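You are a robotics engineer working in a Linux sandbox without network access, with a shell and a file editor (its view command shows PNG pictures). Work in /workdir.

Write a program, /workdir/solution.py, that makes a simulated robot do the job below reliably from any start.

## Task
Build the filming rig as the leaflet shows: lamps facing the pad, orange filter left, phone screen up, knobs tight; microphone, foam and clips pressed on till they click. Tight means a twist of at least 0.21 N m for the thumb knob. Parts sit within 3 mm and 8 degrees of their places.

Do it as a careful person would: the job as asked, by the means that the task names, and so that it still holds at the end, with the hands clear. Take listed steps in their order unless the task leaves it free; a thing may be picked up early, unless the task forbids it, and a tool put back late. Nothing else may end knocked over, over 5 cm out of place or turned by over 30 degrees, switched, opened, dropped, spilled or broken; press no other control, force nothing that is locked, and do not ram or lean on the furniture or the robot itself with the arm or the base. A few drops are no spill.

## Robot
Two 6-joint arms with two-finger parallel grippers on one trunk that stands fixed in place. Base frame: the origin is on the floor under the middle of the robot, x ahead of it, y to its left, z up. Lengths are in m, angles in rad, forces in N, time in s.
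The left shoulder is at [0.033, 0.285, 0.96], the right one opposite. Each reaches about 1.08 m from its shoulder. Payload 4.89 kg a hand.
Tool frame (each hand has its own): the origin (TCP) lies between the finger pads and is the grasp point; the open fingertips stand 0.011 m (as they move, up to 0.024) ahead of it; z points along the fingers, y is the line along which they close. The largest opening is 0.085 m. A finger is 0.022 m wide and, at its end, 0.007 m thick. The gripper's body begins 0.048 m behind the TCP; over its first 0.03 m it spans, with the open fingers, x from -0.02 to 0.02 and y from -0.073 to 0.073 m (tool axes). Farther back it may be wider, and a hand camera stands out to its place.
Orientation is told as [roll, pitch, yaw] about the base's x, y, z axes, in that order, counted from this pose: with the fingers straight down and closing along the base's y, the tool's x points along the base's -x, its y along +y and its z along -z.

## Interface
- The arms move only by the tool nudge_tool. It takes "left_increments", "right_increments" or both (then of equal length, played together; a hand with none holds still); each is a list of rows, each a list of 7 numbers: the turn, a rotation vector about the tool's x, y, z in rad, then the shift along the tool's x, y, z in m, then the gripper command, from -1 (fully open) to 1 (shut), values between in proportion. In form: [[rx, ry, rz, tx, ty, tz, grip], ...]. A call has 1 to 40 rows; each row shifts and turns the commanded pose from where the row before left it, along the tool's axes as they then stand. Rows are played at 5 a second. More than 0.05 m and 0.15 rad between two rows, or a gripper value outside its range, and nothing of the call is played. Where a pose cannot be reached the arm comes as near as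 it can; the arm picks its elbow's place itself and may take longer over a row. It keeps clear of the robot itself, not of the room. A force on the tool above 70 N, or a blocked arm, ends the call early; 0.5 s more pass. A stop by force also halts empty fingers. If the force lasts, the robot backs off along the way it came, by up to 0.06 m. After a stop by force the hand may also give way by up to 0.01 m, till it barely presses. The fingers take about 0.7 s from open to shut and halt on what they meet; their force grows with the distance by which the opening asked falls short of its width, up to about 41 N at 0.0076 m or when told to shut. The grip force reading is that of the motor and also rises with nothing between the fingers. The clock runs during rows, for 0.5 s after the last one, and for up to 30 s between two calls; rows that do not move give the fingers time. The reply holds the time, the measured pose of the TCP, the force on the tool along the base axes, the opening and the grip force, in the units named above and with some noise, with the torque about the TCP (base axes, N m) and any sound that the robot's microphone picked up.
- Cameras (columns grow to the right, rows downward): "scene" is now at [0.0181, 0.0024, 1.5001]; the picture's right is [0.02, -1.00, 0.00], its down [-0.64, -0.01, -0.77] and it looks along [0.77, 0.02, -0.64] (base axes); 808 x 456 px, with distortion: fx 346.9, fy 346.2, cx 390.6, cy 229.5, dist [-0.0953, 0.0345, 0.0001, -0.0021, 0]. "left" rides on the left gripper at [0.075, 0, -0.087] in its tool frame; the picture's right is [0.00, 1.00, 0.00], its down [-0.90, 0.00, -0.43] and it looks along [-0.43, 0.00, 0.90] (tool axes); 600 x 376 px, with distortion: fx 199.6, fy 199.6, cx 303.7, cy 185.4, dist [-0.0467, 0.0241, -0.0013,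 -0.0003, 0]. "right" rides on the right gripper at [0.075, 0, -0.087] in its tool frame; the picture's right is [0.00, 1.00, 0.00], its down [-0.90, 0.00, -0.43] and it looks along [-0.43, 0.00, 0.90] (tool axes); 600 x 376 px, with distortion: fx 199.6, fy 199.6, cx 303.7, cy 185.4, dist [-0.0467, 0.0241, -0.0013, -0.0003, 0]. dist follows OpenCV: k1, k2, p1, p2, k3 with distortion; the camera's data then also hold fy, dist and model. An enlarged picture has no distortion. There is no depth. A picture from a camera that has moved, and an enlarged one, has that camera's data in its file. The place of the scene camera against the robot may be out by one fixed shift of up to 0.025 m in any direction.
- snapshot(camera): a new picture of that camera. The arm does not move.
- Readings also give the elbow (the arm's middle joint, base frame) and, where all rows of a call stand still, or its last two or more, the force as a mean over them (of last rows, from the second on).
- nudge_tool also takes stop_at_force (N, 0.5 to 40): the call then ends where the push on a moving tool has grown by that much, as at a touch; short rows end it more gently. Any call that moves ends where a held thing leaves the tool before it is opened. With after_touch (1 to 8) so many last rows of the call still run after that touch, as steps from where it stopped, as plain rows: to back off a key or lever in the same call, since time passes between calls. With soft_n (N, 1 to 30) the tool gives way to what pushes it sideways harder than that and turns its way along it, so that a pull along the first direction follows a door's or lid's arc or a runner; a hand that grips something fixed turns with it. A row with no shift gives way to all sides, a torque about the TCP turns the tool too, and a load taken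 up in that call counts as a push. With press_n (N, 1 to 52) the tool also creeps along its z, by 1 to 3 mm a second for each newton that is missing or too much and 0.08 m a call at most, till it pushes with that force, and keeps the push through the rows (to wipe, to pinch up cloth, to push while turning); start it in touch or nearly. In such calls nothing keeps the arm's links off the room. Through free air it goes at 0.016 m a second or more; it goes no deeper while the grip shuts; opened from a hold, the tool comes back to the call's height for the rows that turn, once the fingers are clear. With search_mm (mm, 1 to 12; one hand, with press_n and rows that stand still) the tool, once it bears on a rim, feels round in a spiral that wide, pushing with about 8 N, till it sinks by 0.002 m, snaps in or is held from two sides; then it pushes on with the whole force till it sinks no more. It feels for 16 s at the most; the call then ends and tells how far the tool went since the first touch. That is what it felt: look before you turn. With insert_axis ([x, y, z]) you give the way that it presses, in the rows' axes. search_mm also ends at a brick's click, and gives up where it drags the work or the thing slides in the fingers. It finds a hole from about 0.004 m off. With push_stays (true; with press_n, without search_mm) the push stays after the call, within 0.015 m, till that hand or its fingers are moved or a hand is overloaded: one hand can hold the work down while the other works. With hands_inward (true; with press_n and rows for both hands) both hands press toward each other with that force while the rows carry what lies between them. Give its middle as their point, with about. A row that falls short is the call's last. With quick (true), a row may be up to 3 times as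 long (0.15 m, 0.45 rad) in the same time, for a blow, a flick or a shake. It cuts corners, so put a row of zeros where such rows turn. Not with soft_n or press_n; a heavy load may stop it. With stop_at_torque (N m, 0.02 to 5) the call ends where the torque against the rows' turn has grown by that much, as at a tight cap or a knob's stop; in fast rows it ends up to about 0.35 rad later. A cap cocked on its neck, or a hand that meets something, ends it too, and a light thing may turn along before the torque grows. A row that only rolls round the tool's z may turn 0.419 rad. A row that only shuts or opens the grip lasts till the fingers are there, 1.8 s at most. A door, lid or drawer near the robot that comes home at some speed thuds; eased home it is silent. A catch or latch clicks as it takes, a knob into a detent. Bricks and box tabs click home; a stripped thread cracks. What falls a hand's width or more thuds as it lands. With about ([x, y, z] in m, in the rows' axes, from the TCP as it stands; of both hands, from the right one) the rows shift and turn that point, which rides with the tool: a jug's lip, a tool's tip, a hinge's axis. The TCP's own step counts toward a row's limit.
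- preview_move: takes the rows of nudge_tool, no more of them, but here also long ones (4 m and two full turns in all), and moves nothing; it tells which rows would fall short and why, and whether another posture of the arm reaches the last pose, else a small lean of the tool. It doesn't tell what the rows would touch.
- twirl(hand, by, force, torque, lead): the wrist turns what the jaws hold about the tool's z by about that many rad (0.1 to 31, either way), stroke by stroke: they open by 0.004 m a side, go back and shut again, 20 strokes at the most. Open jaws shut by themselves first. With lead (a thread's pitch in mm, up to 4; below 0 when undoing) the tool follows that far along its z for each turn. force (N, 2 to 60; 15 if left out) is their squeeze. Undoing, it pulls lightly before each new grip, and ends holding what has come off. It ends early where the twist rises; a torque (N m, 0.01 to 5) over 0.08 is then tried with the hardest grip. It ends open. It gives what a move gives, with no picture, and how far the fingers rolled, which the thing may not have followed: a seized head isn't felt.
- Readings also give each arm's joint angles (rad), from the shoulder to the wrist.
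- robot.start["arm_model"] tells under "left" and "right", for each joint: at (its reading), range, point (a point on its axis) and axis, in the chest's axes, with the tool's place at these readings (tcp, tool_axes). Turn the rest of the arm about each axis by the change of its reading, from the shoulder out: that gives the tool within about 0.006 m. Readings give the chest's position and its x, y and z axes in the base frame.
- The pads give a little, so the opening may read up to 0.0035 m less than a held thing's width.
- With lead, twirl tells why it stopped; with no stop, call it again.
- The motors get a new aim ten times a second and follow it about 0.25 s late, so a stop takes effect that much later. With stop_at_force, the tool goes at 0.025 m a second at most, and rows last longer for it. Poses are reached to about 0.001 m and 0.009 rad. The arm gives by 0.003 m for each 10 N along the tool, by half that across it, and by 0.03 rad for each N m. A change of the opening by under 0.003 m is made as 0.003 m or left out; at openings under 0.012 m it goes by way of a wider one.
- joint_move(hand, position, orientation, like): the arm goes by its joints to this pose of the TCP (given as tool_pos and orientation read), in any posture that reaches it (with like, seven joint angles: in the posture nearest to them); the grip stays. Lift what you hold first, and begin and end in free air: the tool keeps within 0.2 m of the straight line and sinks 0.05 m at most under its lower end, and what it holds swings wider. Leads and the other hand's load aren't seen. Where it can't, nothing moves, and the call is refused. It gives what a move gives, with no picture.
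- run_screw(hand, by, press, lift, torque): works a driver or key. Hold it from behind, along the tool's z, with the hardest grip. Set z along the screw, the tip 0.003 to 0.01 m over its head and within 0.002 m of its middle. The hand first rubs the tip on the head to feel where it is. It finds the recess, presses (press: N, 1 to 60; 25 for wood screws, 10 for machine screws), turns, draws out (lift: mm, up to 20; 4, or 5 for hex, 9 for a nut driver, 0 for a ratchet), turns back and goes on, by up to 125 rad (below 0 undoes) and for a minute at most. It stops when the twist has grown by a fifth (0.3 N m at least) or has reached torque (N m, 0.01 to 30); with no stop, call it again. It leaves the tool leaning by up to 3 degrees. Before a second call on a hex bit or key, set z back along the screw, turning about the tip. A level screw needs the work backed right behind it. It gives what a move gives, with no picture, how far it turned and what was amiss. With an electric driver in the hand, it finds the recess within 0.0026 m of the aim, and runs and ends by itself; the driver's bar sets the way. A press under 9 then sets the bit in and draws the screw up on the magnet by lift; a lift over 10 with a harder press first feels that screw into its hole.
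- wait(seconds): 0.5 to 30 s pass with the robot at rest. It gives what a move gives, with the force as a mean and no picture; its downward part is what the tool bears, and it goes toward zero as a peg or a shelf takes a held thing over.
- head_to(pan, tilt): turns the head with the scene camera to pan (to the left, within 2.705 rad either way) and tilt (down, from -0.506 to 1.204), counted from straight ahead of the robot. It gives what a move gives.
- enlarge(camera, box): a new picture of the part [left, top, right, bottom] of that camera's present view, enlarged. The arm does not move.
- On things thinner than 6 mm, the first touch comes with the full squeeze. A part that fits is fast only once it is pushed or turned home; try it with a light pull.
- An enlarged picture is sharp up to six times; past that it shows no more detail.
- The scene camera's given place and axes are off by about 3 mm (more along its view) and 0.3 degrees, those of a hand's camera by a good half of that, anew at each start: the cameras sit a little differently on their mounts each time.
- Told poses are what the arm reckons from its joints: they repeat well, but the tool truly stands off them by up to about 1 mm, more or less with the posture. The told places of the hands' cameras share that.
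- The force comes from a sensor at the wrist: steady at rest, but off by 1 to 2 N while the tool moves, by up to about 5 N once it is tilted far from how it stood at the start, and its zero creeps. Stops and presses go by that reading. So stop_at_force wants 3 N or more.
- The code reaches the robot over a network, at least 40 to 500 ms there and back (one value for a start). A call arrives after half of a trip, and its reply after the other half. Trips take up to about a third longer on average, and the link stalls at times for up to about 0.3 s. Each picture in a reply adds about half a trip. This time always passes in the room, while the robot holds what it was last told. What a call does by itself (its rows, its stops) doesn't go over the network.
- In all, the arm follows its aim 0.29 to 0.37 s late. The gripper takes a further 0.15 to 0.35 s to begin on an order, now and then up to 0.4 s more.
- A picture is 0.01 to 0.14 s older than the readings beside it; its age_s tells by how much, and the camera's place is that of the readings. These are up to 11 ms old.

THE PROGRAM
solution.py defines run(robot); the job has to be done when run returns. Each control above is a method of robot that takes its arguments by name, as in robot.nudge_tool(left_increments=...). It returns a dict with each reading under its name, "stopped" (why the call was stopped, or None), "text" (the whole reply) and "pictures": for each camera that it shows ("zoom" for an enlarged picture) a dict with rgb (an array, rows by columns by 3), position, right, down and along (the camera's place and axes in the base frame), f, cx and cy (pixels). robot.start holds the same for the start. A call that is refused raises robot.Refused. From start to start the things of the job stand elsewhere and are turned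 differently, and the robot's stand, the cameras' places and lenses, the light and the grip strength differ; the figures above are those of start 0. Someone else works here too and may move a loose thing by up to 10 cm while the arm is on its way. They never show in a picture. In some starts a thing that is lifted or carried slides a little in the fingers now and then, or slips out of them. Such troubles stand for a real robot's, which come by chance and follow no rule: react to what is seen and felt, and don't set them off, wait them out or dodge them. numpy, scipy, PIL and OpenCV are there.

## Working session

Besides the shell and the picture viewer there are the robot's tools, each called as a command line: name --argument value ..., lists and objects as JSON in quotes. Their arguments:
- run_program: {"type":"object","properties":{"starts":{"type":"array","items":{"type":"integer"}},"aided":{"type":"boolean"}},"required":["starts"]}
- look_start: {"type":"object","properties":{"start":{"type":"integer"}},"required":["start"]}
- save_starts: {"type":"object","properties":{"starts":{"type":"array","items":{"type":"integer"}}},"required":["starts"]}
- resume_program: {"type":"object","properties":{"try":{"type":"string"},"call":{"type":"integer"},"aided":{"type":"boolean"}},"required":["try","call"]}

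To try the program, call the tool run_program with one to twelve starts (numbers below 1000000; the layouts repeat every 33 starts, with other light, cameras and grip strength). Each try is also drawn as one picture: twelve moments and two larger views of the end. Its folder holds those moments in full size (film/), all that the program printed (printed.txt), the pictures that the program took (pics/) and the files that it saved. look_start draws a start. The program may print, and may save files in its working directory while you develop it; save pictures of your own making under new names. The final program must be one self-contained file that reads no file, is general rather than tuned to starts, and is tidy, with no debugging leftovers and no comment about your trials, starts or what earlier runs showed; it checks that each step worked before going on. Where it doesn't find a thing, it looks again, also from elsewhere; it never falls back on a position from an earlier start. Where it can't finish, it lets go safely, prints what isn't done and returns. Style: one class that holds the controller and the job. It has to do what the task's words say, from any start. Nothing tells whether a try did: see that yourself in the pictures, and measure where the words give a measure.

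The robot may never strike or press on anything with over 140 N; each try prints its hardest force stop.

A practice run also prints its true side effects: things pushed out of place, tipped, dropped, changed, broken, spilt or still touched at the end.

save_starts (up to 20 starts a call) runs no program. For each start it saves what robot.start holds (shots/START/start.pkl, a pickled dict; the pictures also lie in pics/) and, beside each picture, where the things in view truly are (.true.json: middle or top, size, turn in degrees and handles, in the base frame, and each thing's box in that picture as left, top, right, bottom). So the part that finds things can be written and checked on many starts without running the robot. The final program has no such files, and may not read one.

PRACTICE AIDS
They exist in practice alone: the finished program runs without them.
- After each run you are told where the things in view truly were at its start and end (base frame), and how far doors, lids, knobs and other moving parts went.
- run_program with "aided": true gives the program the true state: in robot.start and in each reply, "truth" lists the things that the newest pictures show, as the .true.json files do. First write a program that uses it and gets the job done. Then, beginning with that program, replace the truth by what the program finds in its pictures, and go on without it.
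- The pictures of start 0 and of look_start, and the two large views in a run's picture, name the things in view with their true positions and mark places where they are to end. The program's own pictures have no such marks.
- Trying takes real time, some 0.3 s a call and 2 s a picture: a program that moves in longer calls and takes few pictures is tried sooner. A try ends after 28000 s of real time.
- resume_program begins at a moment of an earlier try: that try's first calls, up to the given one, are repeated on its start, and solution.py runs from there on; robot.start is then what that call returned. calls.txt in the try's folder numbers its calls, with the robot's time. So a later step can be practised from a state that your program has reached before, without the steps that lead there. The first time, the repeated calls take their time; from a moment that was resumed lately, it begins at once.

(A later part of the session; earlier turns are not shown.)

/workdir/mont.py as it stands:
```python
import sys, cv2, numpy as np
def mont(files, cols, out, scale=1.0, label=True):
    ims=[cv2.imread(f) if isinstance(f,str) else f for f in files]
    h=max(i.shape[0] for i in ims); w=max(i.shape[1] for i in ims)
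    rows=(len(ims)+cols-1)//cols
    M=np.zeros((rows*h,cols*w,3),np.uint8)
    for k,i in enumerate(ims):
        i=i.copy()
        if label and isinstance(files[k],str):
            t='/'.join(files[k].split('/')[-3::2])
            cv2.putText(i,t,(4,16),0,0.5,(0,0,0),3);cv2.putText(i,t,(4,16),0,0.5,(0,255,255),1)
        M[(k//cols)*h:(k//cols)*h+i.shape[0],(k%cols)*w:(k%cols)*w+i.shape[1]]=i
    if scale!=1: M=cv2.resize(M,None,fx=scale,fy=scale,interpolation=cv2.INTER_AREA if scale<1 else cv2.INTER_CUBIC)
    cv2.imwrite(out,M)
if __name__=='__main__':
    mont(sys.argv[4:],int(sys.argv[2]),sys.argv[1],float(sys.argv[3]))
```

```bash
cd /workdir && python sm.py 020 170 60
```

```text
== 020_start0 results 1 | 532 1250  938 cpu 304 | ue filter, left upright, right upright, bridge, left knob, right knob, phone, left clip, right clip.
   73 [microphone] pick microphone right gap 37.8 support 0.57 d [0.9 0.6 0. ] r [-0.1 0. 0. ]
   73 [microphone] TROUBLE microphone it is not where it was
   104 [microphone] rig [0.73 0.69] d [-2.7 3.1 -0.7] r [ 0.1 -0. 0.1]
   117 [microphone] pick microphone right gap 37.8 support 0.61 d [1.3 0.7 0. ] r [-0.1 0. -0. ]
   127 [microphone] host base 2 support 0.56 d [-0.64 -1.47 -1.05] r [-0.05 0.03 0.1 ] lean [0.08 0.11]
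   134 [microphone] IN 0 6 short 16.2 off [ 0.1 0.2 16.2] r [ 0.1 -0.2 -0.3] F [ 0. -0.4 0.3]
   150 [microphone] IN 1 6 short 15.4 off [-0.3 -0.1 15.4] r [ 0.1 0.2 -0.1] F [0.6 0.3 0.1]
   158 [microphone] IN 2 6 short 15.2 off [-0. -0. 15.2] r [ 0.1 0.2 -0.1] F [ 0.1 -0.4 0.7]
   173 [microphone] IN 3 6 short 15.2 off [ 0.1 -0.3 15.2] r [ 0.1 0.2 -0.1] F [ 0.3 -0.2 -0.3]
   182 [microphone] IN 4 6 short 15.0 off [-0.1 -0.1 15. ] r [ 0.1 0.2 -0.1] F [ 0.1 -0.1 0.3]
   195 [microphone] IN 5 6 short 16.6 off [ 0.1 -0.3 16.6] r [ 0.1 0.2 -0.1] F [ 0.3 -0.2 -0.2]
   209 [microphone] IN 6 6 short 15.9 off [-0. -0.2 15.9] r [-0. -0.2 -0.1] F [-0.2 -0.1 0.2]
   220 [microphone] IN 7 6 short 15.6 off [-0.2 0.1 15.6] r [-0.1 -0.2 -0.1] F [-0.2 -0.4 0.1]
   235 [microphone] IN 8 6 short 14.6 off [ 0.2 0.2 14.6] r [-0. -0.2 -0.1] F [ 0. -0.4 0.5]
   248 [microphone] IN 9 6 short 14.4 off [ 0.3 0. 14.4] r [-0. -0.2 -0.1] F [0.2 0.1 0.3]
   255 [microphone] IN 10 6 short 14.7 off [-0.2 -0.5 14.7] r [-0.1 -0.2 -0.1] F [ 0.5 0.1 -0.1]
   264 [microphone] IN 11 6 short 14.4 off [ 0.5 0.2 14.4] r [-0. -0.2 -0.1] F [ 0.1 -0.1 0.4]
   276 [microphone] IN 12 6 short 12.8 off [ 0.1 -1.2 12.8] r [-0.3 -0.2 0. ] F [ 0.1 0.2 -0.5]
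   283 [microphone] IN 13 6 short 14.4 off [-0.1 -0.1 14.4] r [ 0.1 -0.2 -0. ] F [0.5 0. 0.3]
   289 [microphone] PUT off [-0.1 -0.1 0.5] r [-0.1 0. -0.2] F [ 0.4 -0.1 0.1]
   291 [microphone] TROUBLE microphone it does not go in
   322 [microphone] rig [0.66 0.68] d [ 3.3 1.9 -2.4] r [ 0. -0. -1.7]
   331 [microphone] inspect microphone support 0.19 of [0.19 0.15] d [1.4 5.9 4. ] r [-28.8 -11.6 -1.2] at [ 811. -115. 788.] up [ 0.22 -0.48 0.85] low 747.9
   331 [microphone] TROUBLE microphone it is not where it was
   362 [microphone] rig [0.82 0.79] d [ 1.3 2.7 -1.8] r [ 0. -0. -0.1]
   371 [microphone] inspect microphone support 0.41 of [0.47 0.41] d [-0.4 0.4 -0.1] r [-0. -0.1 -0. ] at [ 771. -370. 749.] up [1. 0. 0.] low 739.7
   371 [microphone] TROUBLE microphone it is not where it was
   402 [microphone] rig [0.72 0.73] d [-0.9 2.5 -1.9] r [ 0. -0. -0.]
   411 [microphone] inspect microphone support 0.20 of [0.2 0.26] d [-5.7 3.5 -2.4] r [-23.3 -13.9 10.8] at [ 815. -117. 782.] up [ 0.19 -0.38 0.91] low 739.8
   411 [microphone] TROUBLE microphone it is not where it was
   442 [microphone] rig [0.89 0.86] d [ 1.2 1.4 -2.8] r [ 0. -0. 0.]
   451 [microphone] inspect microphone support 0.35 of [0.35 0.35] d [12.3 -2.8 0.7] r [ 1.4 0.5 -3.2] at [ 719. -183. 785.] up [ 0.09 -0.06 0.99] low 740.7
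   451 [microphone] TROUBLE microphone it is not where it was
   482 [microphone] rig [0.83 0.76] d [ 0.3 1.6 -2. ] r [ 0. -0.1 -0.1]
   491 [microphone] inspect microphone support 0.45 of [0.45 0.44] d [-1.8 5.2 7.2] r [ 22.8 -11.7 -172.5] at [ 766. -366. 756.] up [0.96 0.15 0.25] low 739.7
   491 [microphone] TROUBLE microphone it is not where it was
   522 [microphone] rig [0.75 0.73] d [ 1.5 1.6 -3. ] r [ 0. -0.1 0.1]
   530 [microphone] inspect microphone support 0.39 of [0.39 0.33] d [ 3.6 -6.4 8.7] r [ 2. -5.5 10.4] at [687. 232. 793.] up [0.02 0.01 1. ] low 748.8
   530 [microphone] TROUBLE microphone it is not where it was
== 020_start1 results 8 | 664 1661  1149 cpu 319 | ue filter, left upright, right upright, bridge, left knob, right knob, phone, left clip, right clip.
   46 [] inspect lamp support 0.31 of [0.31 0.2 ] d [ 3.8 -4.7 4.4] r [ 12.8 131.3 -104.5] at [962. 353. 769.] up [-0.95 -0.07 0.3 ] low 748.0
   46 [] TROUBLE pad it is not where it was
   78 [] rig [0.78 0.82] d [-0.3 2.6 -0.2] r [-0. 0. 0.1]
   108 [pad 2.10 left ] IN 0 6 short 2.5 off [-0.3 1.3 2.5] r [ 0. -0.2 0.2] F [-1.8 -0.8 1.1]
   122 [pad 2.10 left ] IN 1 6 short 2.0 off [-0.3 0.6 2. ] r [-0.4 -0.2 0.2] F [-0.8 -0.3 1.4]
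   130 [pad 2.10 left ] inspect knob support 0.28 of [0.28 0.25] d [ 0.4 3.4 -0.7] r [-4.7 5. -2.1] at [930. -49. 751.] up [-0.06 -0.12 -0.99] low 740.0
   130 [pad 2.10 left ] TROUBLE microphone it is not where it was
   161 [pad 2.10 left ] rig [0.74 0.83] d [-0.4 3.1 -0.2] r [ 0. -0.1 0.2]
   266 [left lamp] hold [0.95 0.96 0.41 0.89] d [-2.1 -0. -0.2] r [-0.2 -0.3 0.1] open 40.0
   321 [left battery 3] PLAN left battery 3.32 left 2 tilt [38.29 60. ] w 26.70
   333 [left battery 3] PUT off [-0.1 -0.1 0.3] r [-0. -0.2 0.2] F [3.8 2.2 3.3]
   366 [blue filter] pick blue filter right gap 23.1 support 0.63 d [ 0.1 0.3 -0. ] r [ 0. 0. -0.4]
   372 [blue filter] hold [0.66 0.93 0.92 0.92] d [-44.7 0.1 -2. ] r [ -0.1 -83.8 0.1] open 3.5
   376 [blue filter] PUT off [-0.2 -0.1 0.1] r [ 0.2 0.2 -0. ] F [0.3 0.7 1.1]
   378 [blue filter] TROUBLE orange filter it has to be gripped anew
   383 [blue filter] inspect orange filter support 0.67 of [0.67 0.52] d [ 0.4 -3.6 -5.9] r [ 8.2 -3.2 1.8] at [809. 344. 768.] up [ 0.15 -0.04 0.99] low 741.4
   386 [orange filter] pick orange filter left gap 23.1 support 0.56 d [-0. -0.5 0. ] r [-0.1 0. 0.1]
   405 [orange filter] RESULT orange filter 1 1.00 [ 0.09 0. -2.09] 0.3 deg
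   410 [orange filter] inspect blue filter support 0.04 of [0.04 0.03] d [-12.1 2.9 1.7] r [-47.8 58.4 72.4] at [ 682. -483. 770.] up [-0.03 -0.26 0.97] low 740.0
   410 [orange filter] TROUBLE orange filter it is not where it was
   441 [orange filter] rig [0.83 0.82] d [-0.5 -0.1 -0.3] r [-0. 0.1 -0.2]
   454 [orange filter] inspect knob support 0.26 of [0.26 0.14] d [-0. 3.8 -4.9] r [-84.9 150.5 -35.4] at [ 812. -103. 750.] up [ 0. -0. 1.] low 740.5
   454 [orange filter] TROUBLE orange filter it is not where it was
   485 [orange filter] rig [0.71 0.83] d [-0.1 2.1 -1.1] r [0. 0.1 0.2]
   494 [orange filter] TROUBLE orange filter no grip serves
   525 [orange filter] rig [0.82 0.82] d [-0.5 0.1 0.2] r [ 0. 0. -0.]
   534 [orange filter] TROUBLE orange filter no grip serves
   565 [orange filter] rig [0.78 0.79] d [-0.8 0.9 -0. ] r [ 0. -0. 0.1]
   578 [orange filter] inspect knob support 0.31 of [0.31 0.1 ] d [-0.3 7.8 6.4] r [4.2 4.1 8.5] at [ 811. -100. 760.] up [-0.03 -0.19 -0.98] low 747.6
   578 [orange filter] TROUBLE orange filter it is not where it was
   609 [orange filter] rig [0.72 0.82] d [-0.4 2.8 0.1] r [ 0. -0. 0.1]
   618 [orange filter] TROUBLE orange filter no grip serves
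   649 [orange filter] rig [0.85 0.84] d [-0.7 0.2 0.3] r [ 0. 0. -0.1]
   662 [orange filter] inspect knob support 0.26 of [0.26 0.14] d [0.6 7.4 6.3] r [ 3.7 4.6 -8.7] at [812. -99. 760.] up [-0.01 -0.24 -0.97] low 747.6
   662 [orange filter] TROUBLE orange filter it is not where it was
== 020_start2 results 17 | 877 2087  1375 cpu 227 | The rig is built.
   38 [] stock upright 
   61 [pad] IN 0 6 short 4.0 off [0.4 0.5 4. ] r [-0.3 0.3 0.1] F [ 0.5 -0.3 0.7]
   79 [pad] IN 1 6 short 4.0 off [0.4 0.8 4. ] r [-0.1 -0. 0. ] F [ 1.2 -0.6 0.6]
   92 [pad] IN 2 6 short 4.9 off [0.2 0.5 4.9] r [-0. -0. 0.1] F [ 1.8 -0.3 1.4]
   98 [pad] IN 3 6 short 5.1 off [ 0.1 -0.2 5.1] r [-0.1 0. 0.1] F [-0.4 0.1 1.5]
   134 [microphone] IN 0 6 short 13.4 off [ 0.5 1.2 13.4] r [ 0.1 -0.3 -0.1] F [ 0. -0.3 -0.8]
   164 [foam] play right 1 {} F [ 2. 1.8 -0.7] open 28.5 stopped=stopped in row 1 (right hand): the held thing left the tool; the commanded pose is now the measured one
   178 [foam] IN 0 6 short 13.8 off [ 0. 1. 13.8] r [ 0.1 0. -0.1] F [ 1.9 1.4 -0.7]
   396 [left upright] TROUBLE upright its part can't be found
   428 [left upright] rig [0.68 0.73] d [0.5 0.1 0.3] r [-0.3 -0.1 -0.7]
   437 [left upright] inspect upright support 0.81 of [0.81 0.28] d [ 5.8 15. 0.1] r [-6.5 0.9 3.7] at [ 898. -135. 834.] up [-0. -0.12 0.99] low 747.8
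   498 [bridge] inspect knob support 0.65 of [0.65 0.64] d [ 0.1 -0.7 -0.1] r [ -0.3 0. -11.8] at [829. 286. 757.] up [-0. -0. 1.] low 747.9
   597 [left knob] inspect knob support 0.36 of [0.36 0.12] d [3.3 0.3 4.8] r [-75.8 -70.5 -62.4] at [ 536. -179. 765.] up [ 0.92 -0.22 0.32] low 748.6
   597 [left knob] TROUBLE knob it is not where it was
   628 [left knob] rig [0.79 0.8 ] d [ 0.5 1. -0.3] r [-0.4 -0. -0.1]
   746 [phone] TROUBLE phone the fingers did not close on it
   779 [phone] rig [0.81 0.84] d [1.1 0.1 0.4] r [-0.3 0. 0.1]
   804 [phone] IN 0 6 short 2.8 off [ 0.4 -0.2 2.8] r [0. 0.2 0.1] F [-0.5 0.1 1.2]
   829 [right clip] hold [0.77 0.67 0.9 0.98] d [-0.5 0. 0.8] r [-0. 0.8 -0. ] open 70.7
== 020_start3 results 6 | 379 836  577 cpu 69 | ue filter, left upright, right upright, bridge, left knob, right knob, phone, left clip, right clip.
   62 [pad] IN 0 6 short 5.3 off [ 0.7 -0.4 5.3] r [-0.1 -0.4 -0.4] F [-0.6 -0.4 -0.1]
   75 [pad] IN 1 6 short 4.1 off [-0.3 -0. 4.1] r [-0. 0.1 -0.2] F [-0.7 -0.3 0.5]
   82 [pad] IN 2 6 short 4.9 off [ 0.4 -0.1 4.9] r [-0.3 -0.2 -0.2] F [ 0.4 -0.7 0.3]
   116 [microphone] IN 0 6 short 14.3 off [ 0.5 -0.8 14.3] r [ 0.1 0.1 -0.1] F [-0.1 -0.5 0.3]
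   133 [microphone] IN 1 6 short 14.3 off [ 0.5 -0.7 14.3] r [-0. -0. 0.3] F [ 0. -0.2 0.3]
   142 [microphone] IN 2 6 short 14.2 off [ 0.3 -1.2 14.2] r [-0.1 -0.1 -0.2] F [-0.7 -0.8 0.5]
   149 [microphone] IN 3 6 short 13.7 off [ 1.2 -0.8 13.7] r [-0.2 -0.2 -0.2] F [ 0.1 -1.2 -1.4]
   159 [microphone] IN 4 6 short 14.6 off [ 0.6 -1.1 14.6] r [-0. 0.2 -0.3] F [-0.7 -1. 0.4]
   194 [foam] IN 0 6 short 16.2 off [ 0.1 -0.4 16.2] r [-0.1 -0. -0. ] F [-1.2 -0.4 1.2]
   205 [foam] IN 1 6 short 16.5 off [-0. -0.2 16.5] r [-0.1 -0.1 -0. ] F [-1.4 -0.4 1.4]
   215 [foam] IN 2 6 short 16.3 off [ 0.3 -0.6 16.3] r [ 0.3 0.1 -0. ] F [-1.3 0. 1. ]
   223 [foam] IN 3 6 short 16.7 off [-0. 0. 16.7] r [ 0.2 0. -0.1] F [-1.5 -0.9 0.6]
   233 [foam] IN 4 6 short 17.3 off [ 0.2 -0. 17.3] r [ 0.2 -0. -0.1] F [-1.9 -0.4 0.9]
   245 [foam] IN 5 6 short 15.2 off [ 0.3 0.1 15.2] r [ 0.1 -0. -0.1] F [-1.5 -0.5 -0.7]
   263 [left lamp] hold [0.97 0.97 0.97 0.85] d [-1.6 -0.1 -0.1] r [-0.3 -0.3 0.2] open 40.0
   306 [right lamp] IN 0 6 short 21.0 off [ 1.2 21. -0.1] r [ 0.1 -0.2 0.1] F [-2.4 -0.4 -0.1]
   335 [right battery] IN 0 6 short 23.1 off [-0.6 0. 23.1] r [-0.1 0. -0.2] F [-0.9 -0.8 -0.3]
   351 [right battery] IN 1 6 short 23.5 off [-1. 0. 23.5] r [-0.1 0.3 -0.2] F [-0.9 -0.6 0.3]
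   370 [left battery 2] TROUBLE battery the arm was held up on its way
   371 [left battery 2] TROUBLE battery the arm was held up on its way
   372 [left battery 2] TROUBLE battery the arm was held up on its way
   373 [left battery 2] TROUBLE battery the arm was held up on its way
   374 [left battery 2] TROUBLE battery the arm was held up on its way
   375 [left battery 2] TROUBLE battery the arm was held up on its way
   376 [left battery 2] TROUBLE battery the arm was held up on its way
   377 [left battery 2] TROUBLE battery the arm was held up on its way
== 020_start7 results 12 | 724 1740  1274 cpu 334 | Not done, as it is not where it was: bridge, left knob, right knob, phone, left clip, right clip.
   60 [pad] hold [0.74 0.94 0.94 0.94] d [-0.2 0.1 2.9] r [-0. -0.1 -0.1] open 58.0
   64 [pad] IN 0 6 short 5.2 off [-0.3 0. 5.2] r [0.1 0. 0.2] F [ 0.3 -0.3 0.7]
   77 [pad] IN 1 6 short 5.1 off [-0.2 -0.2 5.1] r [-0.1 -0. 0.2] F [ 0.1 -0.7 1.1]
   121 [microphone] IN 0 6 short 12.6 off [ 1. -0.6 12.6] r [ 0.1 -0.1 -0.2] F [ 0.5 0.2 -0.1]
   141 [microphone] IN 1 6 short 12.2 off [ 0.8 -0.7 12.2] r [ 0.1 -0. 0.2] F [ 0.3 0.2 -0.6]
   167 [foam] hold [0.43 0.82 0.93 0.97] d [0.1 0. 6.6] r [ 0. -1.6 0. ] open 29.6
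   176 [foam] IN 0 6 short 14.7 off [ 0.2 0.1 14.7] r [ 0.1 -0.2 -0. ] F [-0.2 -0.3 1.3]
   214 [left lamp] pick lamp left gap 52.3 support 0.80 d [-0.6 -2.8 -0.8] r [ 0.1 -0.4 0.1]
   235 [left lamp] RESULT left lamp 1 0.94 [ 0.97 -0.12 -1.63] 0.4 deg
   323 [orange filter] RESULT orange filter 1 0.95 [-0.33 -0.01 1.61] 0.3 deg
   377 [left upright] RESULT left upright 1 0.82 [ 0.94 0.34 -2.35] 0.3 deg
   413 [right upright] IN 0 6 short 28.8 off [ 0.1 -0. 28.8] r [-0. -0.1 -0.1] F [-0.4 -1.1 -1. ]
   432 [right upright] RESULT right upright 1 0.91 [ 0.75 0.11 -1.97] 0.6 deg
   445 [bridge] play left 31 {} F [ 0. -0.9 -1.8] open 41.6 stopped=stopped in row 31 (left hand): the held thing left the tool; the commanded pose is now the measured one
   445 [bridge] TROUBLE bridge the arm was held up on its way
   477 [bridge] rig [0.71 0.71] d [-0.9 1.2 -3.3] r [-0.1 0.5 0.4]
   482 [bridge] base 0.69 d [ 0.5 -0. -0.1] r [-0. 0. -0.3] at [782. -11. 763.] up [-0.01 0. 1. ] low 742.2
   483 [bridge] hold [0.14 0.53 0.49 0.37] d [-21.6 -0. -1.8] r [-0. 58.2 -0. ] open 0.0
   483 [bridge] TROUBLE bridge it slipped out of the fingers
   514 [bridge] rig [0.77 0.62] d [ 0.3 -4.1 -3.7] r [-0.1 0.5 -0.1]
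   524 [bridge] inspect bridge support 0.03 of [0.03 0.1 ] d [-39.9 30.9 -20.9] r [-2.8 17.2 35.9] at [474. 543. 759.] up [-0.13 -0.07 -0.99] low 739.9
   524 [bridge] TROUBLE bridge it is not where it was
   556 [bridge] rig [0.72 0.73] d [-0.9 -0.8 -1.6] r [-0.1 0.4 -0.1]
   566 [bridge] inspect bridge support 0.09 of [0.09 0.11] d [-17.4 61.2 70.3] r [-35. 2.4 -15.9] at [471. 364. 820.] up [ 0.56 0.05 -0.83] low 748.9
   566 [bridge] TROUBLE bridge it is not where it was
   598 [bridge] rig [0.75 0.74] d [-1.1 0.8 -2.6] r [-0.1 0.4 0.1]
   608 [bridge] inspect bridge support 0.07 of [0.07 0.14] d [-34.6 12.9 16.9] r [162.4 -33.2 -3.5] at [483. 545. 788.] up [-0. 0. 1.] low 781.9
   608 [bridge] TROUBLE bridge it is not where it was
   640 [bridge] rig [0.71 0.7 ] d [-0.7 -0.6 -2.3] r [-0.1 0.4 -0.1]
   645 [bridge] stock bridge 
   645 [bridge] stock knob 
   645 [bridge] TROUBLE bridge its part can't be found
   676 [bridge] rig [0.73 0.73] d [-0.7 -0.4 -2.6] r [-0.1 0.4 0.2]
   681 [bridge] stock bridge 
   681 [bridge] TROUBLE bridge its part can't be found
   712 [bridge] rig [0.76 0.72] d [-0.8 0.2 -2.2] r [-0.1 0.4 0.1]
   722 [bridge] inspect bridge support 0.15 of [0.15 0.08] d [20.8 49.6 49. ] r [157.6 6.4 -4.3] at [513. 429. 805.] up [ 0.45 -0.1 -0.89] low 747.4
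   722 [bridge] TROUBLE bridge it is not where it was
== 020_start26 results 9 | 1053 2823  1769 cpu 497 | ge filter, left upright, right upright, bridge, left knob, right knob, phone, left clip, right clip.
   45 [pad] pick pad left gap 78.2 support 0.47 d [0.1 1.6 0.1] r [-0. -0.3 0. ]
   45 [pad] TROUBLE pad it is not where it was
   77 [pad] rig [0.71 0.76] d [ 2.6 -3.7 -0.3] r [-0. -0. 0.1]
   88 [pad] pick pad left gap 78.2 support 0.47 d [-0.1 1.4 0.3] r [-0.1 -0.2 -0. ]
   88 [pad] TROUBLE pad it is not where it was
   120 [pad] rig [0.78 0.8 ] d [ 2.1 -1.7 -0.4] r [-0. -0. 0.1]
   176 [microphone] IN 0 6 short 15.7 off [ 0.2 -0.1 15.7] r [-0. -0.5 0. ] F [ 0.5 0.6 -0.5]
   188 [microphone] IN 1 6 short 15.6 off [ 0.3 -0.1 15.6] r [ 0.2 -0.3 -0.1] F [0.3 0.3 0. ]
   195 [microphone] IN 2 6 short 15.7 off [ 0.3 0.2 15.7] r [-0. -0.1 -0.2] F [0.1 0. 0. ]
   203 [microphone] IN 3 6 short 15.5 off [ 0.1 -0.2 15.5] r [ 0.1 -0.2 -0. ] F [ 0.4 0.8 -0.2]
   211 [microphone] IN 4 6 short 15.7 off [ 0.1 0.1 15.7] r [ 0.2 -0.1 -0. ] F [ 0.4 0.2 -0.5]
   218 [microphone] IN 5 6 short 13.8 off [-0.3 -0.3 13.8] r [ 0.1 0. -0. ] F [-0.8 -0.4 -0.4]
   225 [microphone] IN 6 6 short 13.7 off [-0.3 -0.6 13.7] r [-0.1 -0.1 -0.1] F [-0.4 0.8 -1.7]
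   255 [foam] hold [0.45 0.57 0.48 0.6 ] d [-5.9 0.1 19.4] r [-0. 8.3 -0. ] open 25.5
   262 [foam] hold [0.42 0.51 0.39 0.46] d [ 0.1 -0. 0. ] r [ 0. -0.1 -0. ] open 25.5
   273 [foam] TROUBLE foam the fingers can't get at it
   304 [foam] rig [0.82 0.82] d [ 0.6 1.2 -0.2] r [-0.1 0.4 -0. ]
   316 [foam] inspect lamp support 0.15 of [0.15 0.1 ] d [ 4.4 -7.4 1.3] r [ 14.7 -0.9 172.5] at [936. 88. 765.] up [-0.96 0.14 -0.25] low 740.7
   316 [foam] TROUBLE foam it is not where it was
   348 [foam] rig [0.77 0.81] d [ 2.6 -3.6 -1.5] r [-0.1 0.4 0.2]
   376 [foam] IN 0 6 short 15.7 off [ 0.4 -0.4 15.7] r [-0.3 0. 0.1] F [ 0.6 -0.5 2. ]
   386 [foam] IN 1 6 short 16.6 off [ 0.7 -0.7 16.6] r [-0.3 0.1 0. ] F [ 0.6 -0.6 1.8]
   392 [foam] IN 2 6 short 17.0 off [ 0.5 -0.2 17. ] r [0.1 0.2 0. ] F [ 0.1 -0.4 1.2]
   400 [foam] IN 3 6 short 17.5 off [ 0.4 -1.2 17.5] r [-0.4 0.2 0.1] F [ 0.5 -0.7 1.5]
   410 [foam] IN 4 6 short 17.0 off [ 0.1 0.1 17. ] r [-0.2 0.2 -0. ] F [ 0.6 -0.5 0.6]
   418 [foam] IN 5 6 short 18.4 off [ 0.7 -0.7 18.4] r [-0.6 -0. -0. ] F [ 1.2 -0.5 1.9]
   424 [foam] IN 6 6 short 18.0 off [ 0.2 -0.6 18. ] r [-0.2 -0.2 0.1] F [ 0.8 -1.3 1.8]
   436 [foam] IN 7 6 short 18.9 off [ 0.6 -0.2 18.9] r [-0.2 0.1 -0. ] F [ 0.1 -0.2 1.7]
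   451 [foam] IN 8 6 short 8.0 off [ 1. -0.1 8. ] r [ 0.2 -0.1 0.1] F [-0.5 -0.6 1.5]
   452 [foam] IN 8 14 short 2.5 off [2.4 0.4 2.5] r [-0.3 0.1 0.2] F [-0.1 1.3 2.6]
   472 [left lamp] host base 2 support 0.48 d [ 0.95 -0.43 0.76] r [-0.08 -0.1 -0.4 ] lean [-0.44 0.04]
   482 [left lamp] RESULT left lamp 1 0.94 [ 1.62 -0.58 0.31] 0.4 deg
   486 [left lamp] inspect lamp support 0.20 of [0.2 0.07] d [ -0.7 -18.8 3.9] r [-66.9 -39.5 -11.8] at [956. 59. 765.] up [-0.25 -0.96 -0.1 ] low 739.6
   486 [left lamp] TROUBLE lamp it is not where it was
   518 [left lamp] rig [0.8 0.84] d [ 3.2 0.7 -2.3] r [0. 0.4 0.3]
   541 [right lamp] host base 2 support 0.60 d [-0.49 0.18 -0.22] r [ 0.02 0.02 -0.14] lean [-0.42 0.03]
   543 [right lamp] hold [0.63 0.99 0.75 0.88] d [ 0.5 -0. 2.1] r [ 0.1 -4.1 0.1] open 39.9
   549 [right lamp] IN 0 6 short 20.8 off [-0.4 20.8 0.2] r [ 0.3 -0.1 -0.1] F [-1.5 0.1 0.9]
   550 [right lamp] IN 0 14 short 20.5 off [-0.5 20.5 0.3] r [ 0.7 -0.2 -0. ] F [-2.8 0.2 -0.4]
   556 [right lamp] host base 2 support 0.61 d [-0.06 0.33 0.09] r [ 0.01 -0. 0.06] lean [-0.43 0.01]
   563 [right lamp] IN 1 6 short 20.3 off [-0.1 20.3 0.3] r [ 0.6 -0.3 -0.1] F [-1.6 0.2 0.2]
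   564 [right lamp] IN 1 14 short 19.7 off [ 0.1 19.7 0.3] r [ 0.8 0. -0. ] F [-1.7 0.4 -0.2]
   574 [right lamp] IN 2 6 short 19.6 off [ 0.2 19.6 0. ] r [ 0.6 -0.1 -0.4] F [-1.8 0.3 0.1]
   575 [right lamp] IN 2 14 short 19.4 off [ 0. 19.4 0. ] r [ 0.5 -0.2 -0.3] F [-3. -0.3 0.5]
   585 [right lamp] IN 3 6 short 17.0 off [ 1.1 17. 0.2] r [ 0.4 -0.1 -0.1] F [-0.4 1.2 0.7]
   589 [right lamp] RESULT right lamp 1 0.92 [1.52 2.05 0.36] 0.5 deg
   599 [left battery 3] PLAN left battery 3.16 left 2 tilt [29.86 60. ] w 26.70
   602 [left battery 3] pick battery left gap 46.7 support 0.20 d [-0.3 -0.6 -0. ] r [ 0. -0. 0.1]
   602 [left battery 3] TROUBLE battery it is not where it was
   634 [left battery 3] rig [0.75 0.75] d [ 1.9 1.1 -0.7] r [-0.1 0.3 0.3]
   643 [right battery ] PLAN right battery 3.20 left 2 tilt [44.98 45. ] w 26.70
   656 [right battery ] PUT off [-0.2 0.1 1.1] r [-0.1 0.1 0.1] F [-0.7 -1.4 2.7]
   673 [right battery] hold [0.5 0.73 0.72 0.71] d [-11.7 -0.1 14.6] r [0. 3.7 0.1] open 11.0
   679 [right battery] hold [0.6 0.68 0.87 0.69] d [ 7. -0.2 -12.9] r [ 0.1 -3.3 -0.1] open 11.0
   692 [left battery 3] PLAN left battery 3.18 left 2 tilt [45.25 45. ] w 26.70
   704 [left battery 3] PUT off [ 0.1 -0.1 0.2] r [-0.1 0.2 0. ] F [-1. 0.1 -0.2]
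   733 [left battery] inspect knob support 0.27 of [0.27 0.2 ] d [-2.1 5.2 3.4] r [ -5.8 -20.3 17.2] at [858. 226. 754.] up [-0.14 -0.36 -0.92] low 739.7
   733 [left battery] TROUBLE orange filter it is not where it was
   765 [left battery] rig [0.72 0.73] d [ 2. -4.2 -0.7] r [-0.1 0.3 0.3]
   783 [orange filter] play left 14 {} F [-0.9 0.3 0.3] open 0.0 stopped=stopped in row 13 (left hand): the held thing left the tool; the commanded pose is now the measured one
   ... 18 more
```

```bash
cd /workdir && ls runs/020_start0/ov | tr '\n' ' ' | head -c 2500; echo; grep -h calibrate logs/0[12]*.log | tail -24; grep -h -E " base 0" logs/020*.log | cut -c1-130; cat start0/pics/000_right.json; cat shots/1/pics/000_right.json
```

```text
0038_base.pkl 0038_base0.jpg 0038_base1.jpg 0038_survey.pkl 0038_survey0.jpg 0038_survey1.jpg 0038_survey10.jpg 0038_survey11.jpg 0038_survey12.jpg 0038_survey13.jpg 0038_survey14.jpg 0038_survey2.jpg 0038_survey3.jpg 0038_survey4.jpg 0038_survey5.jpg 0038_survey6.jpg 0038_survey7.jpg 0038_survey8.jpg 0038_survey9.jpg 0042_inspect.pkl 0042_inspect0.jpg 0042_inspect1.jpg 0045_pick.pkl 0045_pick0.jpg 0052_hold.pkl 0052_hold0.jpg 0056_host.pkl 0056_host0.jpg 0056_host1.jpg 0058_hold.pkl 0058_hold0.jpg 0064_result.pkl 0064_result0.jpg 0069_inspect.pkl 0069_inspect0.jpg 0069_inspect1.jpg 0073_pick.pkl 0073_pick0.jpg 0108_base.pkl 0108_base0.jpg 0108_base1.jpg 0108_survey.pkl 0108_survey0.jpg 0108_survey1.jpg 0108_survey10.jpg 0108_survey11.jpg 0108_survey12.jpg 0108_survey13.jpg 0108_survey14.jpg 0108_survey2.jpg 0108_survey3.jpg 0108_survey4.jpg 0108_survey5.jpg 0108_survey6.jpg 0108_survey7.jpg 0108_survey8.jpg 0108_survey9.jpg 0113_inspect.pkl 0113_inspect0.jpg 0113_inspect1.jpg 0117_pick.pkl 0117_pick0.jpg 0122_hold.pkl 0122_hold0.jpg 0127_host.pkl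 0127_host0.jpg 0127_host1.jpg 0129_hold.pkl 0129_hold0.jpg 0140_host.pkl 0140_host0.jpg 0140_host1.jpg 0142_hold.pkl 0142_hold0.jpg 0154_hold.pkl 0154_hold0.jpg 0162_hold.pkl 0162_hold0.jpg 0177_hold.pkl 0177_hold0.jpg 0186_hold.pkl 0186_hold0.jpg 0199_hold.pkl 0199_hold0.jpg 0213_hold.pkl 0213_hold0.jpg 0226_host.pkl 0226_host0.jpg 0226_host1.jpg 0228_hold.pkl 0228_hold0.jpg 0239_hold.pkl 0239_hold0.jpg 0252_hold.pkl 0252_hold0.jpg 0259_hold.pkl 0259_hold0.jpg 0268_hold.pkl 0268_hold0.jpg 0280_hold.pkl 0280_hold0.jpg 0287_hold.pkl 0287_hold0.jpg 0326_base.pkl 0326_base0.jpg 0326_base1.jpg 0326_survey.pkl 0326_survey0.jpg 0326_survey1.jpg 0326_survey10.jpg 0326_survey11.jpg 0326_survey12.jpg 0326_survey13.jpg 0326_survey14.jpg 0326_survey2.jpg 0326_survey3.jpg 0326_survey4.jpg 0326_survey5.jpg 0326_survey6.jpg 0326_survey7.jpg 0326_survey8.jpg 0326_survey9.jpg 0331_inspect.pkl 0331_inspect0.jpg 0331_inspect1.jpg 0366_base.pkl 0366_base0.jpg 0366_base1.jpg 0366_survey.pkl 0366_survey0.jpg 0366_survey1.jpg 0366_survey10.jpg 0366_survey11.jpg 0366_survey12.jpg 0366_survey13.jpg 0366_survey14.jpg 0366_survey2.jpg 0366_survey3.jpg 0366_survey4.jpg 0366_survey5.jpg 0366_survey6.jpg 0366_survey7.jpg 0366_survey8.jpg 0366_survey9.jpg 0371_inspect.pkl 0371_inspect0.jpg 0371_inspect1.jpg 0406_base.pkl 0406_base0.jpg 0406_base1.jpg 0406_survey.pkl 0406_survey0.jpg 0406_survey1.jpg 0406_survey10.jpg 0406_survey11.jpg 0406_su
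   3    12 calibrate right 0.91 [ 1.17 -0.17 -1.94]
  23    57 calibrate left 0.92 [-1.68  0.01  0.2 ]
   3    13 calibrate right 0.92 [-0.97 -1.52 -1.13]
  23    52 calibrate left 0.92 [ 0.97 -1.51 -3.32]
   3    12 calibrate right 0.91 [ 1.17 -0.18 -1.95]
  23    59 calibrate left 0.91 [-1.69  0.01  0.21]
   3    12 calibrate right 0.94 [-1.62 -1.37  3.14]
  23    59 calibrate left 0.92 [-0.92  1.72  0.36]
   3    11 calibrate right 0.92 [-1.56 -0.71  0.4 ]
  23    50 calibrate left 0.91 [ 1.68 -2.17 -0.29]
   3    12 calibrate right 0.91 [-0.98 -1.52 -1.11]
  23    52 calibrate left 0.91 [ 0.97 -1.51 -3.32]
   3    10 calibrate right 0.89 [ 1.07 -1.18 -2.06]
  23    53 calibrate left 0.92 [-0.65  1.41  0.81]
   3    11 calibrate right 0.93 [-0.45 -0.39  2.45]
  23    52 calibrate left 0.91 [ 0.66  0.96 -2.89]
   3    12 calibrate right 0.94 [-1.62 -1.37  3.14]
  23    59 calibrate left 0.92 [-0.92  1.72  0.36]
   3    12 calibrate right 0.89 [-0.05 -0.38 -3.19]
  23    57 calibrate left 0.89 [ 2.34  0.91 -3.7 ]
   3    10 calibrate right 0.92 [-1.55 -0.71  0.39]
  23    50 calibrate left 0.91 [ 1.68 -2.16 -0.28]
  38    85 base 0.89 d [0.  1.2 0.3] r [-0.   0.   0.7] at [823.  53. 760.] up [ 0. -0.  1.] low 740.4
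 108   260 base 0.78 d [-1.1  0.4 -0.1] r [-0.   0.   0.3] at [823.  53. 762.] up [ 0. -0.  1.] low 741.7
 326   647 base 0.81 d [ 1.   1.1 -0.2] r [-0.   0.  -0.2] at [823.  53. 762.] up [ 0. -0.  1.] low 741.9
 366   765 base 0.79 d [-0.2  0.1 -0.3] r [-0.   0.  -0.1] at [823.  54. 762.] up [ 0. -0.  1.] low 742.5
 406   876 base 0.73 d [ 0.6 -0.  -0.3] r [ 0.   0.  -0.1] at [823.  54. 763.] up [ 0. -0.  1.] low 743.0
 446   990 base 0.78 d [-0.3 -0.8 -0.4] r [0. 0. 0.] at [823.  54. 763.] up [ 0. -0.  1.] low 742.8
 486  1104 base 0.74 d [-0.2  0.2 -0.3] r [ 0.   0.  -0.1] at [823.  54. 763.] up [ 0. -0.  1.] low 742.8
 526  1214 base 0.71 d [ 0.  -0.4 -0.3] r [0.  0.  0.2] at [823.  53. 763.] up [ 0. -0.  1.] low 743.3
  38    84 base 0.91 d [0.8 1.5 0.4] r [ 0.   0.  -0.1] at [861.  10. 760.] up [-0. -0.  1.] low 740.5
  82   205 base 0.90 d [0.3 0.5 0.2] r [ 0.  -0.  -0.1] at [861.  10. 761.] up [-0.  0.  1.] low 740.8
 165   401 base 0.86 d [ 0.5  1.2 -0.1] r [ 0. -0.  0.] at [861.  10. 761.] up [ 0. -0.  1.] low 740.6
 445  1070 base 0.82 d [ 0.8 -0.1 -0.1] r [-0.  -0.   0.1] at [861.  10. 761.] up [0. 0. 1.] low 741.1
 489  1186 base 0.82 d [ 0.2 -2.4  0.1] r [-0.  -0.  -0.1] at [861.  10. 760.] up [ 0. -0.  1.] low 740.2
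 529  1290 base 0.82 d [ 0.7 -0.1 -0. ] r [-0. -0.  0.] at [861.  10. 760.] up [ 0. -0.  1.] low 740.4
 569  1398 base 0.82 d [ 0.6 -0.2  0.1] r [ 0. -0.  0.] at [861.  10. 760.] up [ 0. -0.  1.] low 740.6
 613  1514 base 0.83 d [0.3 0.5 0. ] r [ 0.  -0.  -0.1] at [861.  10. 760.] up [ 0. -0.  1.] low 740.4
 653  1617 base 0.83 d [ 0.7 -0.2 -0. ] r [-0. -0.  0.] at [861.  10. 761.] up [ 0. -0.  1.] low 740.8
  38    82 base 0.91 d [ 0.8 -0.9  0.1] r [ 0.  -0.   0.5] at [763.  68. 760.] up [-0.  0.  1.] low 740.6
 432   917 base 0.85 d [0.6 0.2 0.1] r [-0.  -0.  -0.2] at [762.  69. 760.] up [-0.01 -0.    1.  ] low 739.7
 632  1449 base 0.71 d [-0.5 -0.7  0. ] r [-0.   0.  -0.1] at [763.  69. 761.] up [-0.01 -0.    1.  ] low 740.7
 783  1874 base 0.71 d [-1.3 -0.4 -0.1] r [-0.   0.  -0.1] at [762.  69. 761.] up [-0.01 -0.    1.  ] low 740.9
  38    96 base 0.91 d [-2.5  1.6  0.7] r [ 0.   0.  -0.3] at [909. 163. 760.] up [-0. -0.  1.] low 740.4
  81   226 base 0.92 d [-2.   1.3  0.1] r [ 0. -0. -0.] at [910. 163. 761.] up [-0. -0.  1.] low 740.8
 124   357 base 0.84 d [-2.2 -1.3  0.3] r [ 0.   0.  -0.1] at [909. 161. 761.] up [ 0. -0.  1.] low 741.4
 308   793 base 0.84 d [-2.3  1.   0.2] r [-0.  0. -0.] at [909. 163. 760.] up [-0.    0.01  1.  ] low 740.1
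 352   942 base 0.84 d [-2.3 -0.8  0.3] r [-0.   0.  -0.2] at [909. 162. 761.] up [-0.    0.01  1.  ] low 740.5
 522  1338 base 0.77 d [-0.8 -1.1 -0.1] r [-0.   0.   0.2] at [910. 160. 761.] up [0.   0.01 1.  ] low 740.8
 638  1642 base 0.77 d [-1.6  0.8  0. ] r [ 0. -0.  0.] at [910. 163. 760.] up [-0.    0.01  1.  ] low 740.0
 769  2018 base 0.74 d [-1.9 -1.4  0.2] r [-0.   0.  -0.1] at [910. 161. 761.] up [-0.    0.01  1.  ] low 740.2
 819  2154 base 0.74 d [-1.1  1.6 -0. ] r [ 0.  -0.  -0.2] at [910. 163. 761.] up [-0.    0.01  1.  ] low 740.1
 859  2266 base 0.74 d [-2.  -1.3  0.2] r [-0.   0.   0.1] at [910. 161. 761.] up [-0.    0.01  1.  ] low 740.4
 899  2376 base 0.74 d [-0.  -1.4 -0. ] r [-0. -0.  0.] at [911. 160. 760.] up [-0.    0.01  1.  ] low 740.0
 967  2566 base 0.73 d [-1.6  1.4 -0.1] r [ 0.  -0.  -0.4] at [910. 162. 761.] up [-0.    0.01  1.  ] low 740.1
1007  2685 base 0.77 d [-2.4 -1.   0.2] r [ 0.  -0.  -0.1] at [909. 161. 761.] up [-0.    0.01  1.  ] low 740.2
1047  2794 base 0.74 d [-0.3 -1.9 -0. ] r [-0. -0. -0.] at [911. 160. 761.] up [-0.    0.01  1.  ] low 740.1
  38    90 base 0.93 d [ 0.6 -1.5 -0.1] r [-0.   0.  -0.5] at [753.  18. 760.] up [-0. -0.  1.] low 740.1
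  39    86 base 0.92 d [0.6 0.1 0.3] r [ 0.  -0.  -0.2] at [782. -11. 760.] up [-0. -0.  1.] low 740.5
 482  1055 base 0.69 d [ 0.5 -0.  -0.1] r [-0.   0.  -0.3] at [782. -11. 763.] up [-0.01  0.    1.  ] low 742.2
 519  1154 base 0.71 d [ 0.8 -0.2 -0.1] r [-0.   0.  -0.2] at [782. -11. 763.] up [-0.01 -0.    1.  ] low 742.0
 561  1274 base 0.70 d [ 0.8  0.5 -0.1] r [-0.  0. -0.] at [782. -11. 763.] up [-0.01  0.    1.  ] low 742.0
 603  1392 base 0.72 d [ 0.7 -0.1 -0.1] r [-0.   0.  -0.1] at [782. -11. 763.] up [-0.01  0.    1.  ] low 742.0
 645  1497 base 0.71 d [ 0.6  0.6 -0.2] r [ 0.   0.  -0.1] at [782. -11. 763.] up [-0.01  0.    1.  ] low 742.1
 681  1607 base 0.74 d [ 0.4  0.7 -0.2] r [ 0.   0.  -0.1] at [782. -11. 763.] up [-0.01  0.    1.  ] low 741.8
 717  1710 base 0.74 d [ 0.9 -0.5 -0.2] r [-0.   0.  -0.2] at [782. -11. 762.] up [-0.01 -0.    1.  ] low 741.7
{"position": [0.5048, -0.2788, 1.1714], "right": [-0.0006, 1.0, -0.0004], "down": [0.9032, 0.0006, 0.4293], "along": [0.4293, -0.0001, -0.9032], "f": 199.6, "cx": 303.7, "cy": 185.4, "fy": 199.6, "dist": [-0.0467, 0.0241, -0.0013, -0.0003, 0], "model": "radial", "age_s": 0.122}{"position": [0.4251, -0.2518, 1.151], "right": [-0.0003, 1.0, 0.0015], "down": [0.9023, -0.0004, 0.4311], "along": [0.4311, 0.0015, -0.9023], "f": 199.6, "cx": 303.7, "cy": 185.4, "fy": 199.6, "dist": [-0.0467, 0.0241, -0.0013, -0.0003, 0], "model": "radial", "age_s": 0.033}
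```

```bash
cd /workdir && python mont.py tmp/m.jpg 2 1.4 runs/020_start0/ov/0038_base0.jpg runs/020_start0/ov/0038_base1.jpg runs/020_start0/ov/0127_host0.jpg runs/020_start0/ov/0127_host1.jpg runs/020_start0/ov/0056_host0.jpg runs/020_start0/ov/0056_host1.jpg
```

```text
(no output)
```

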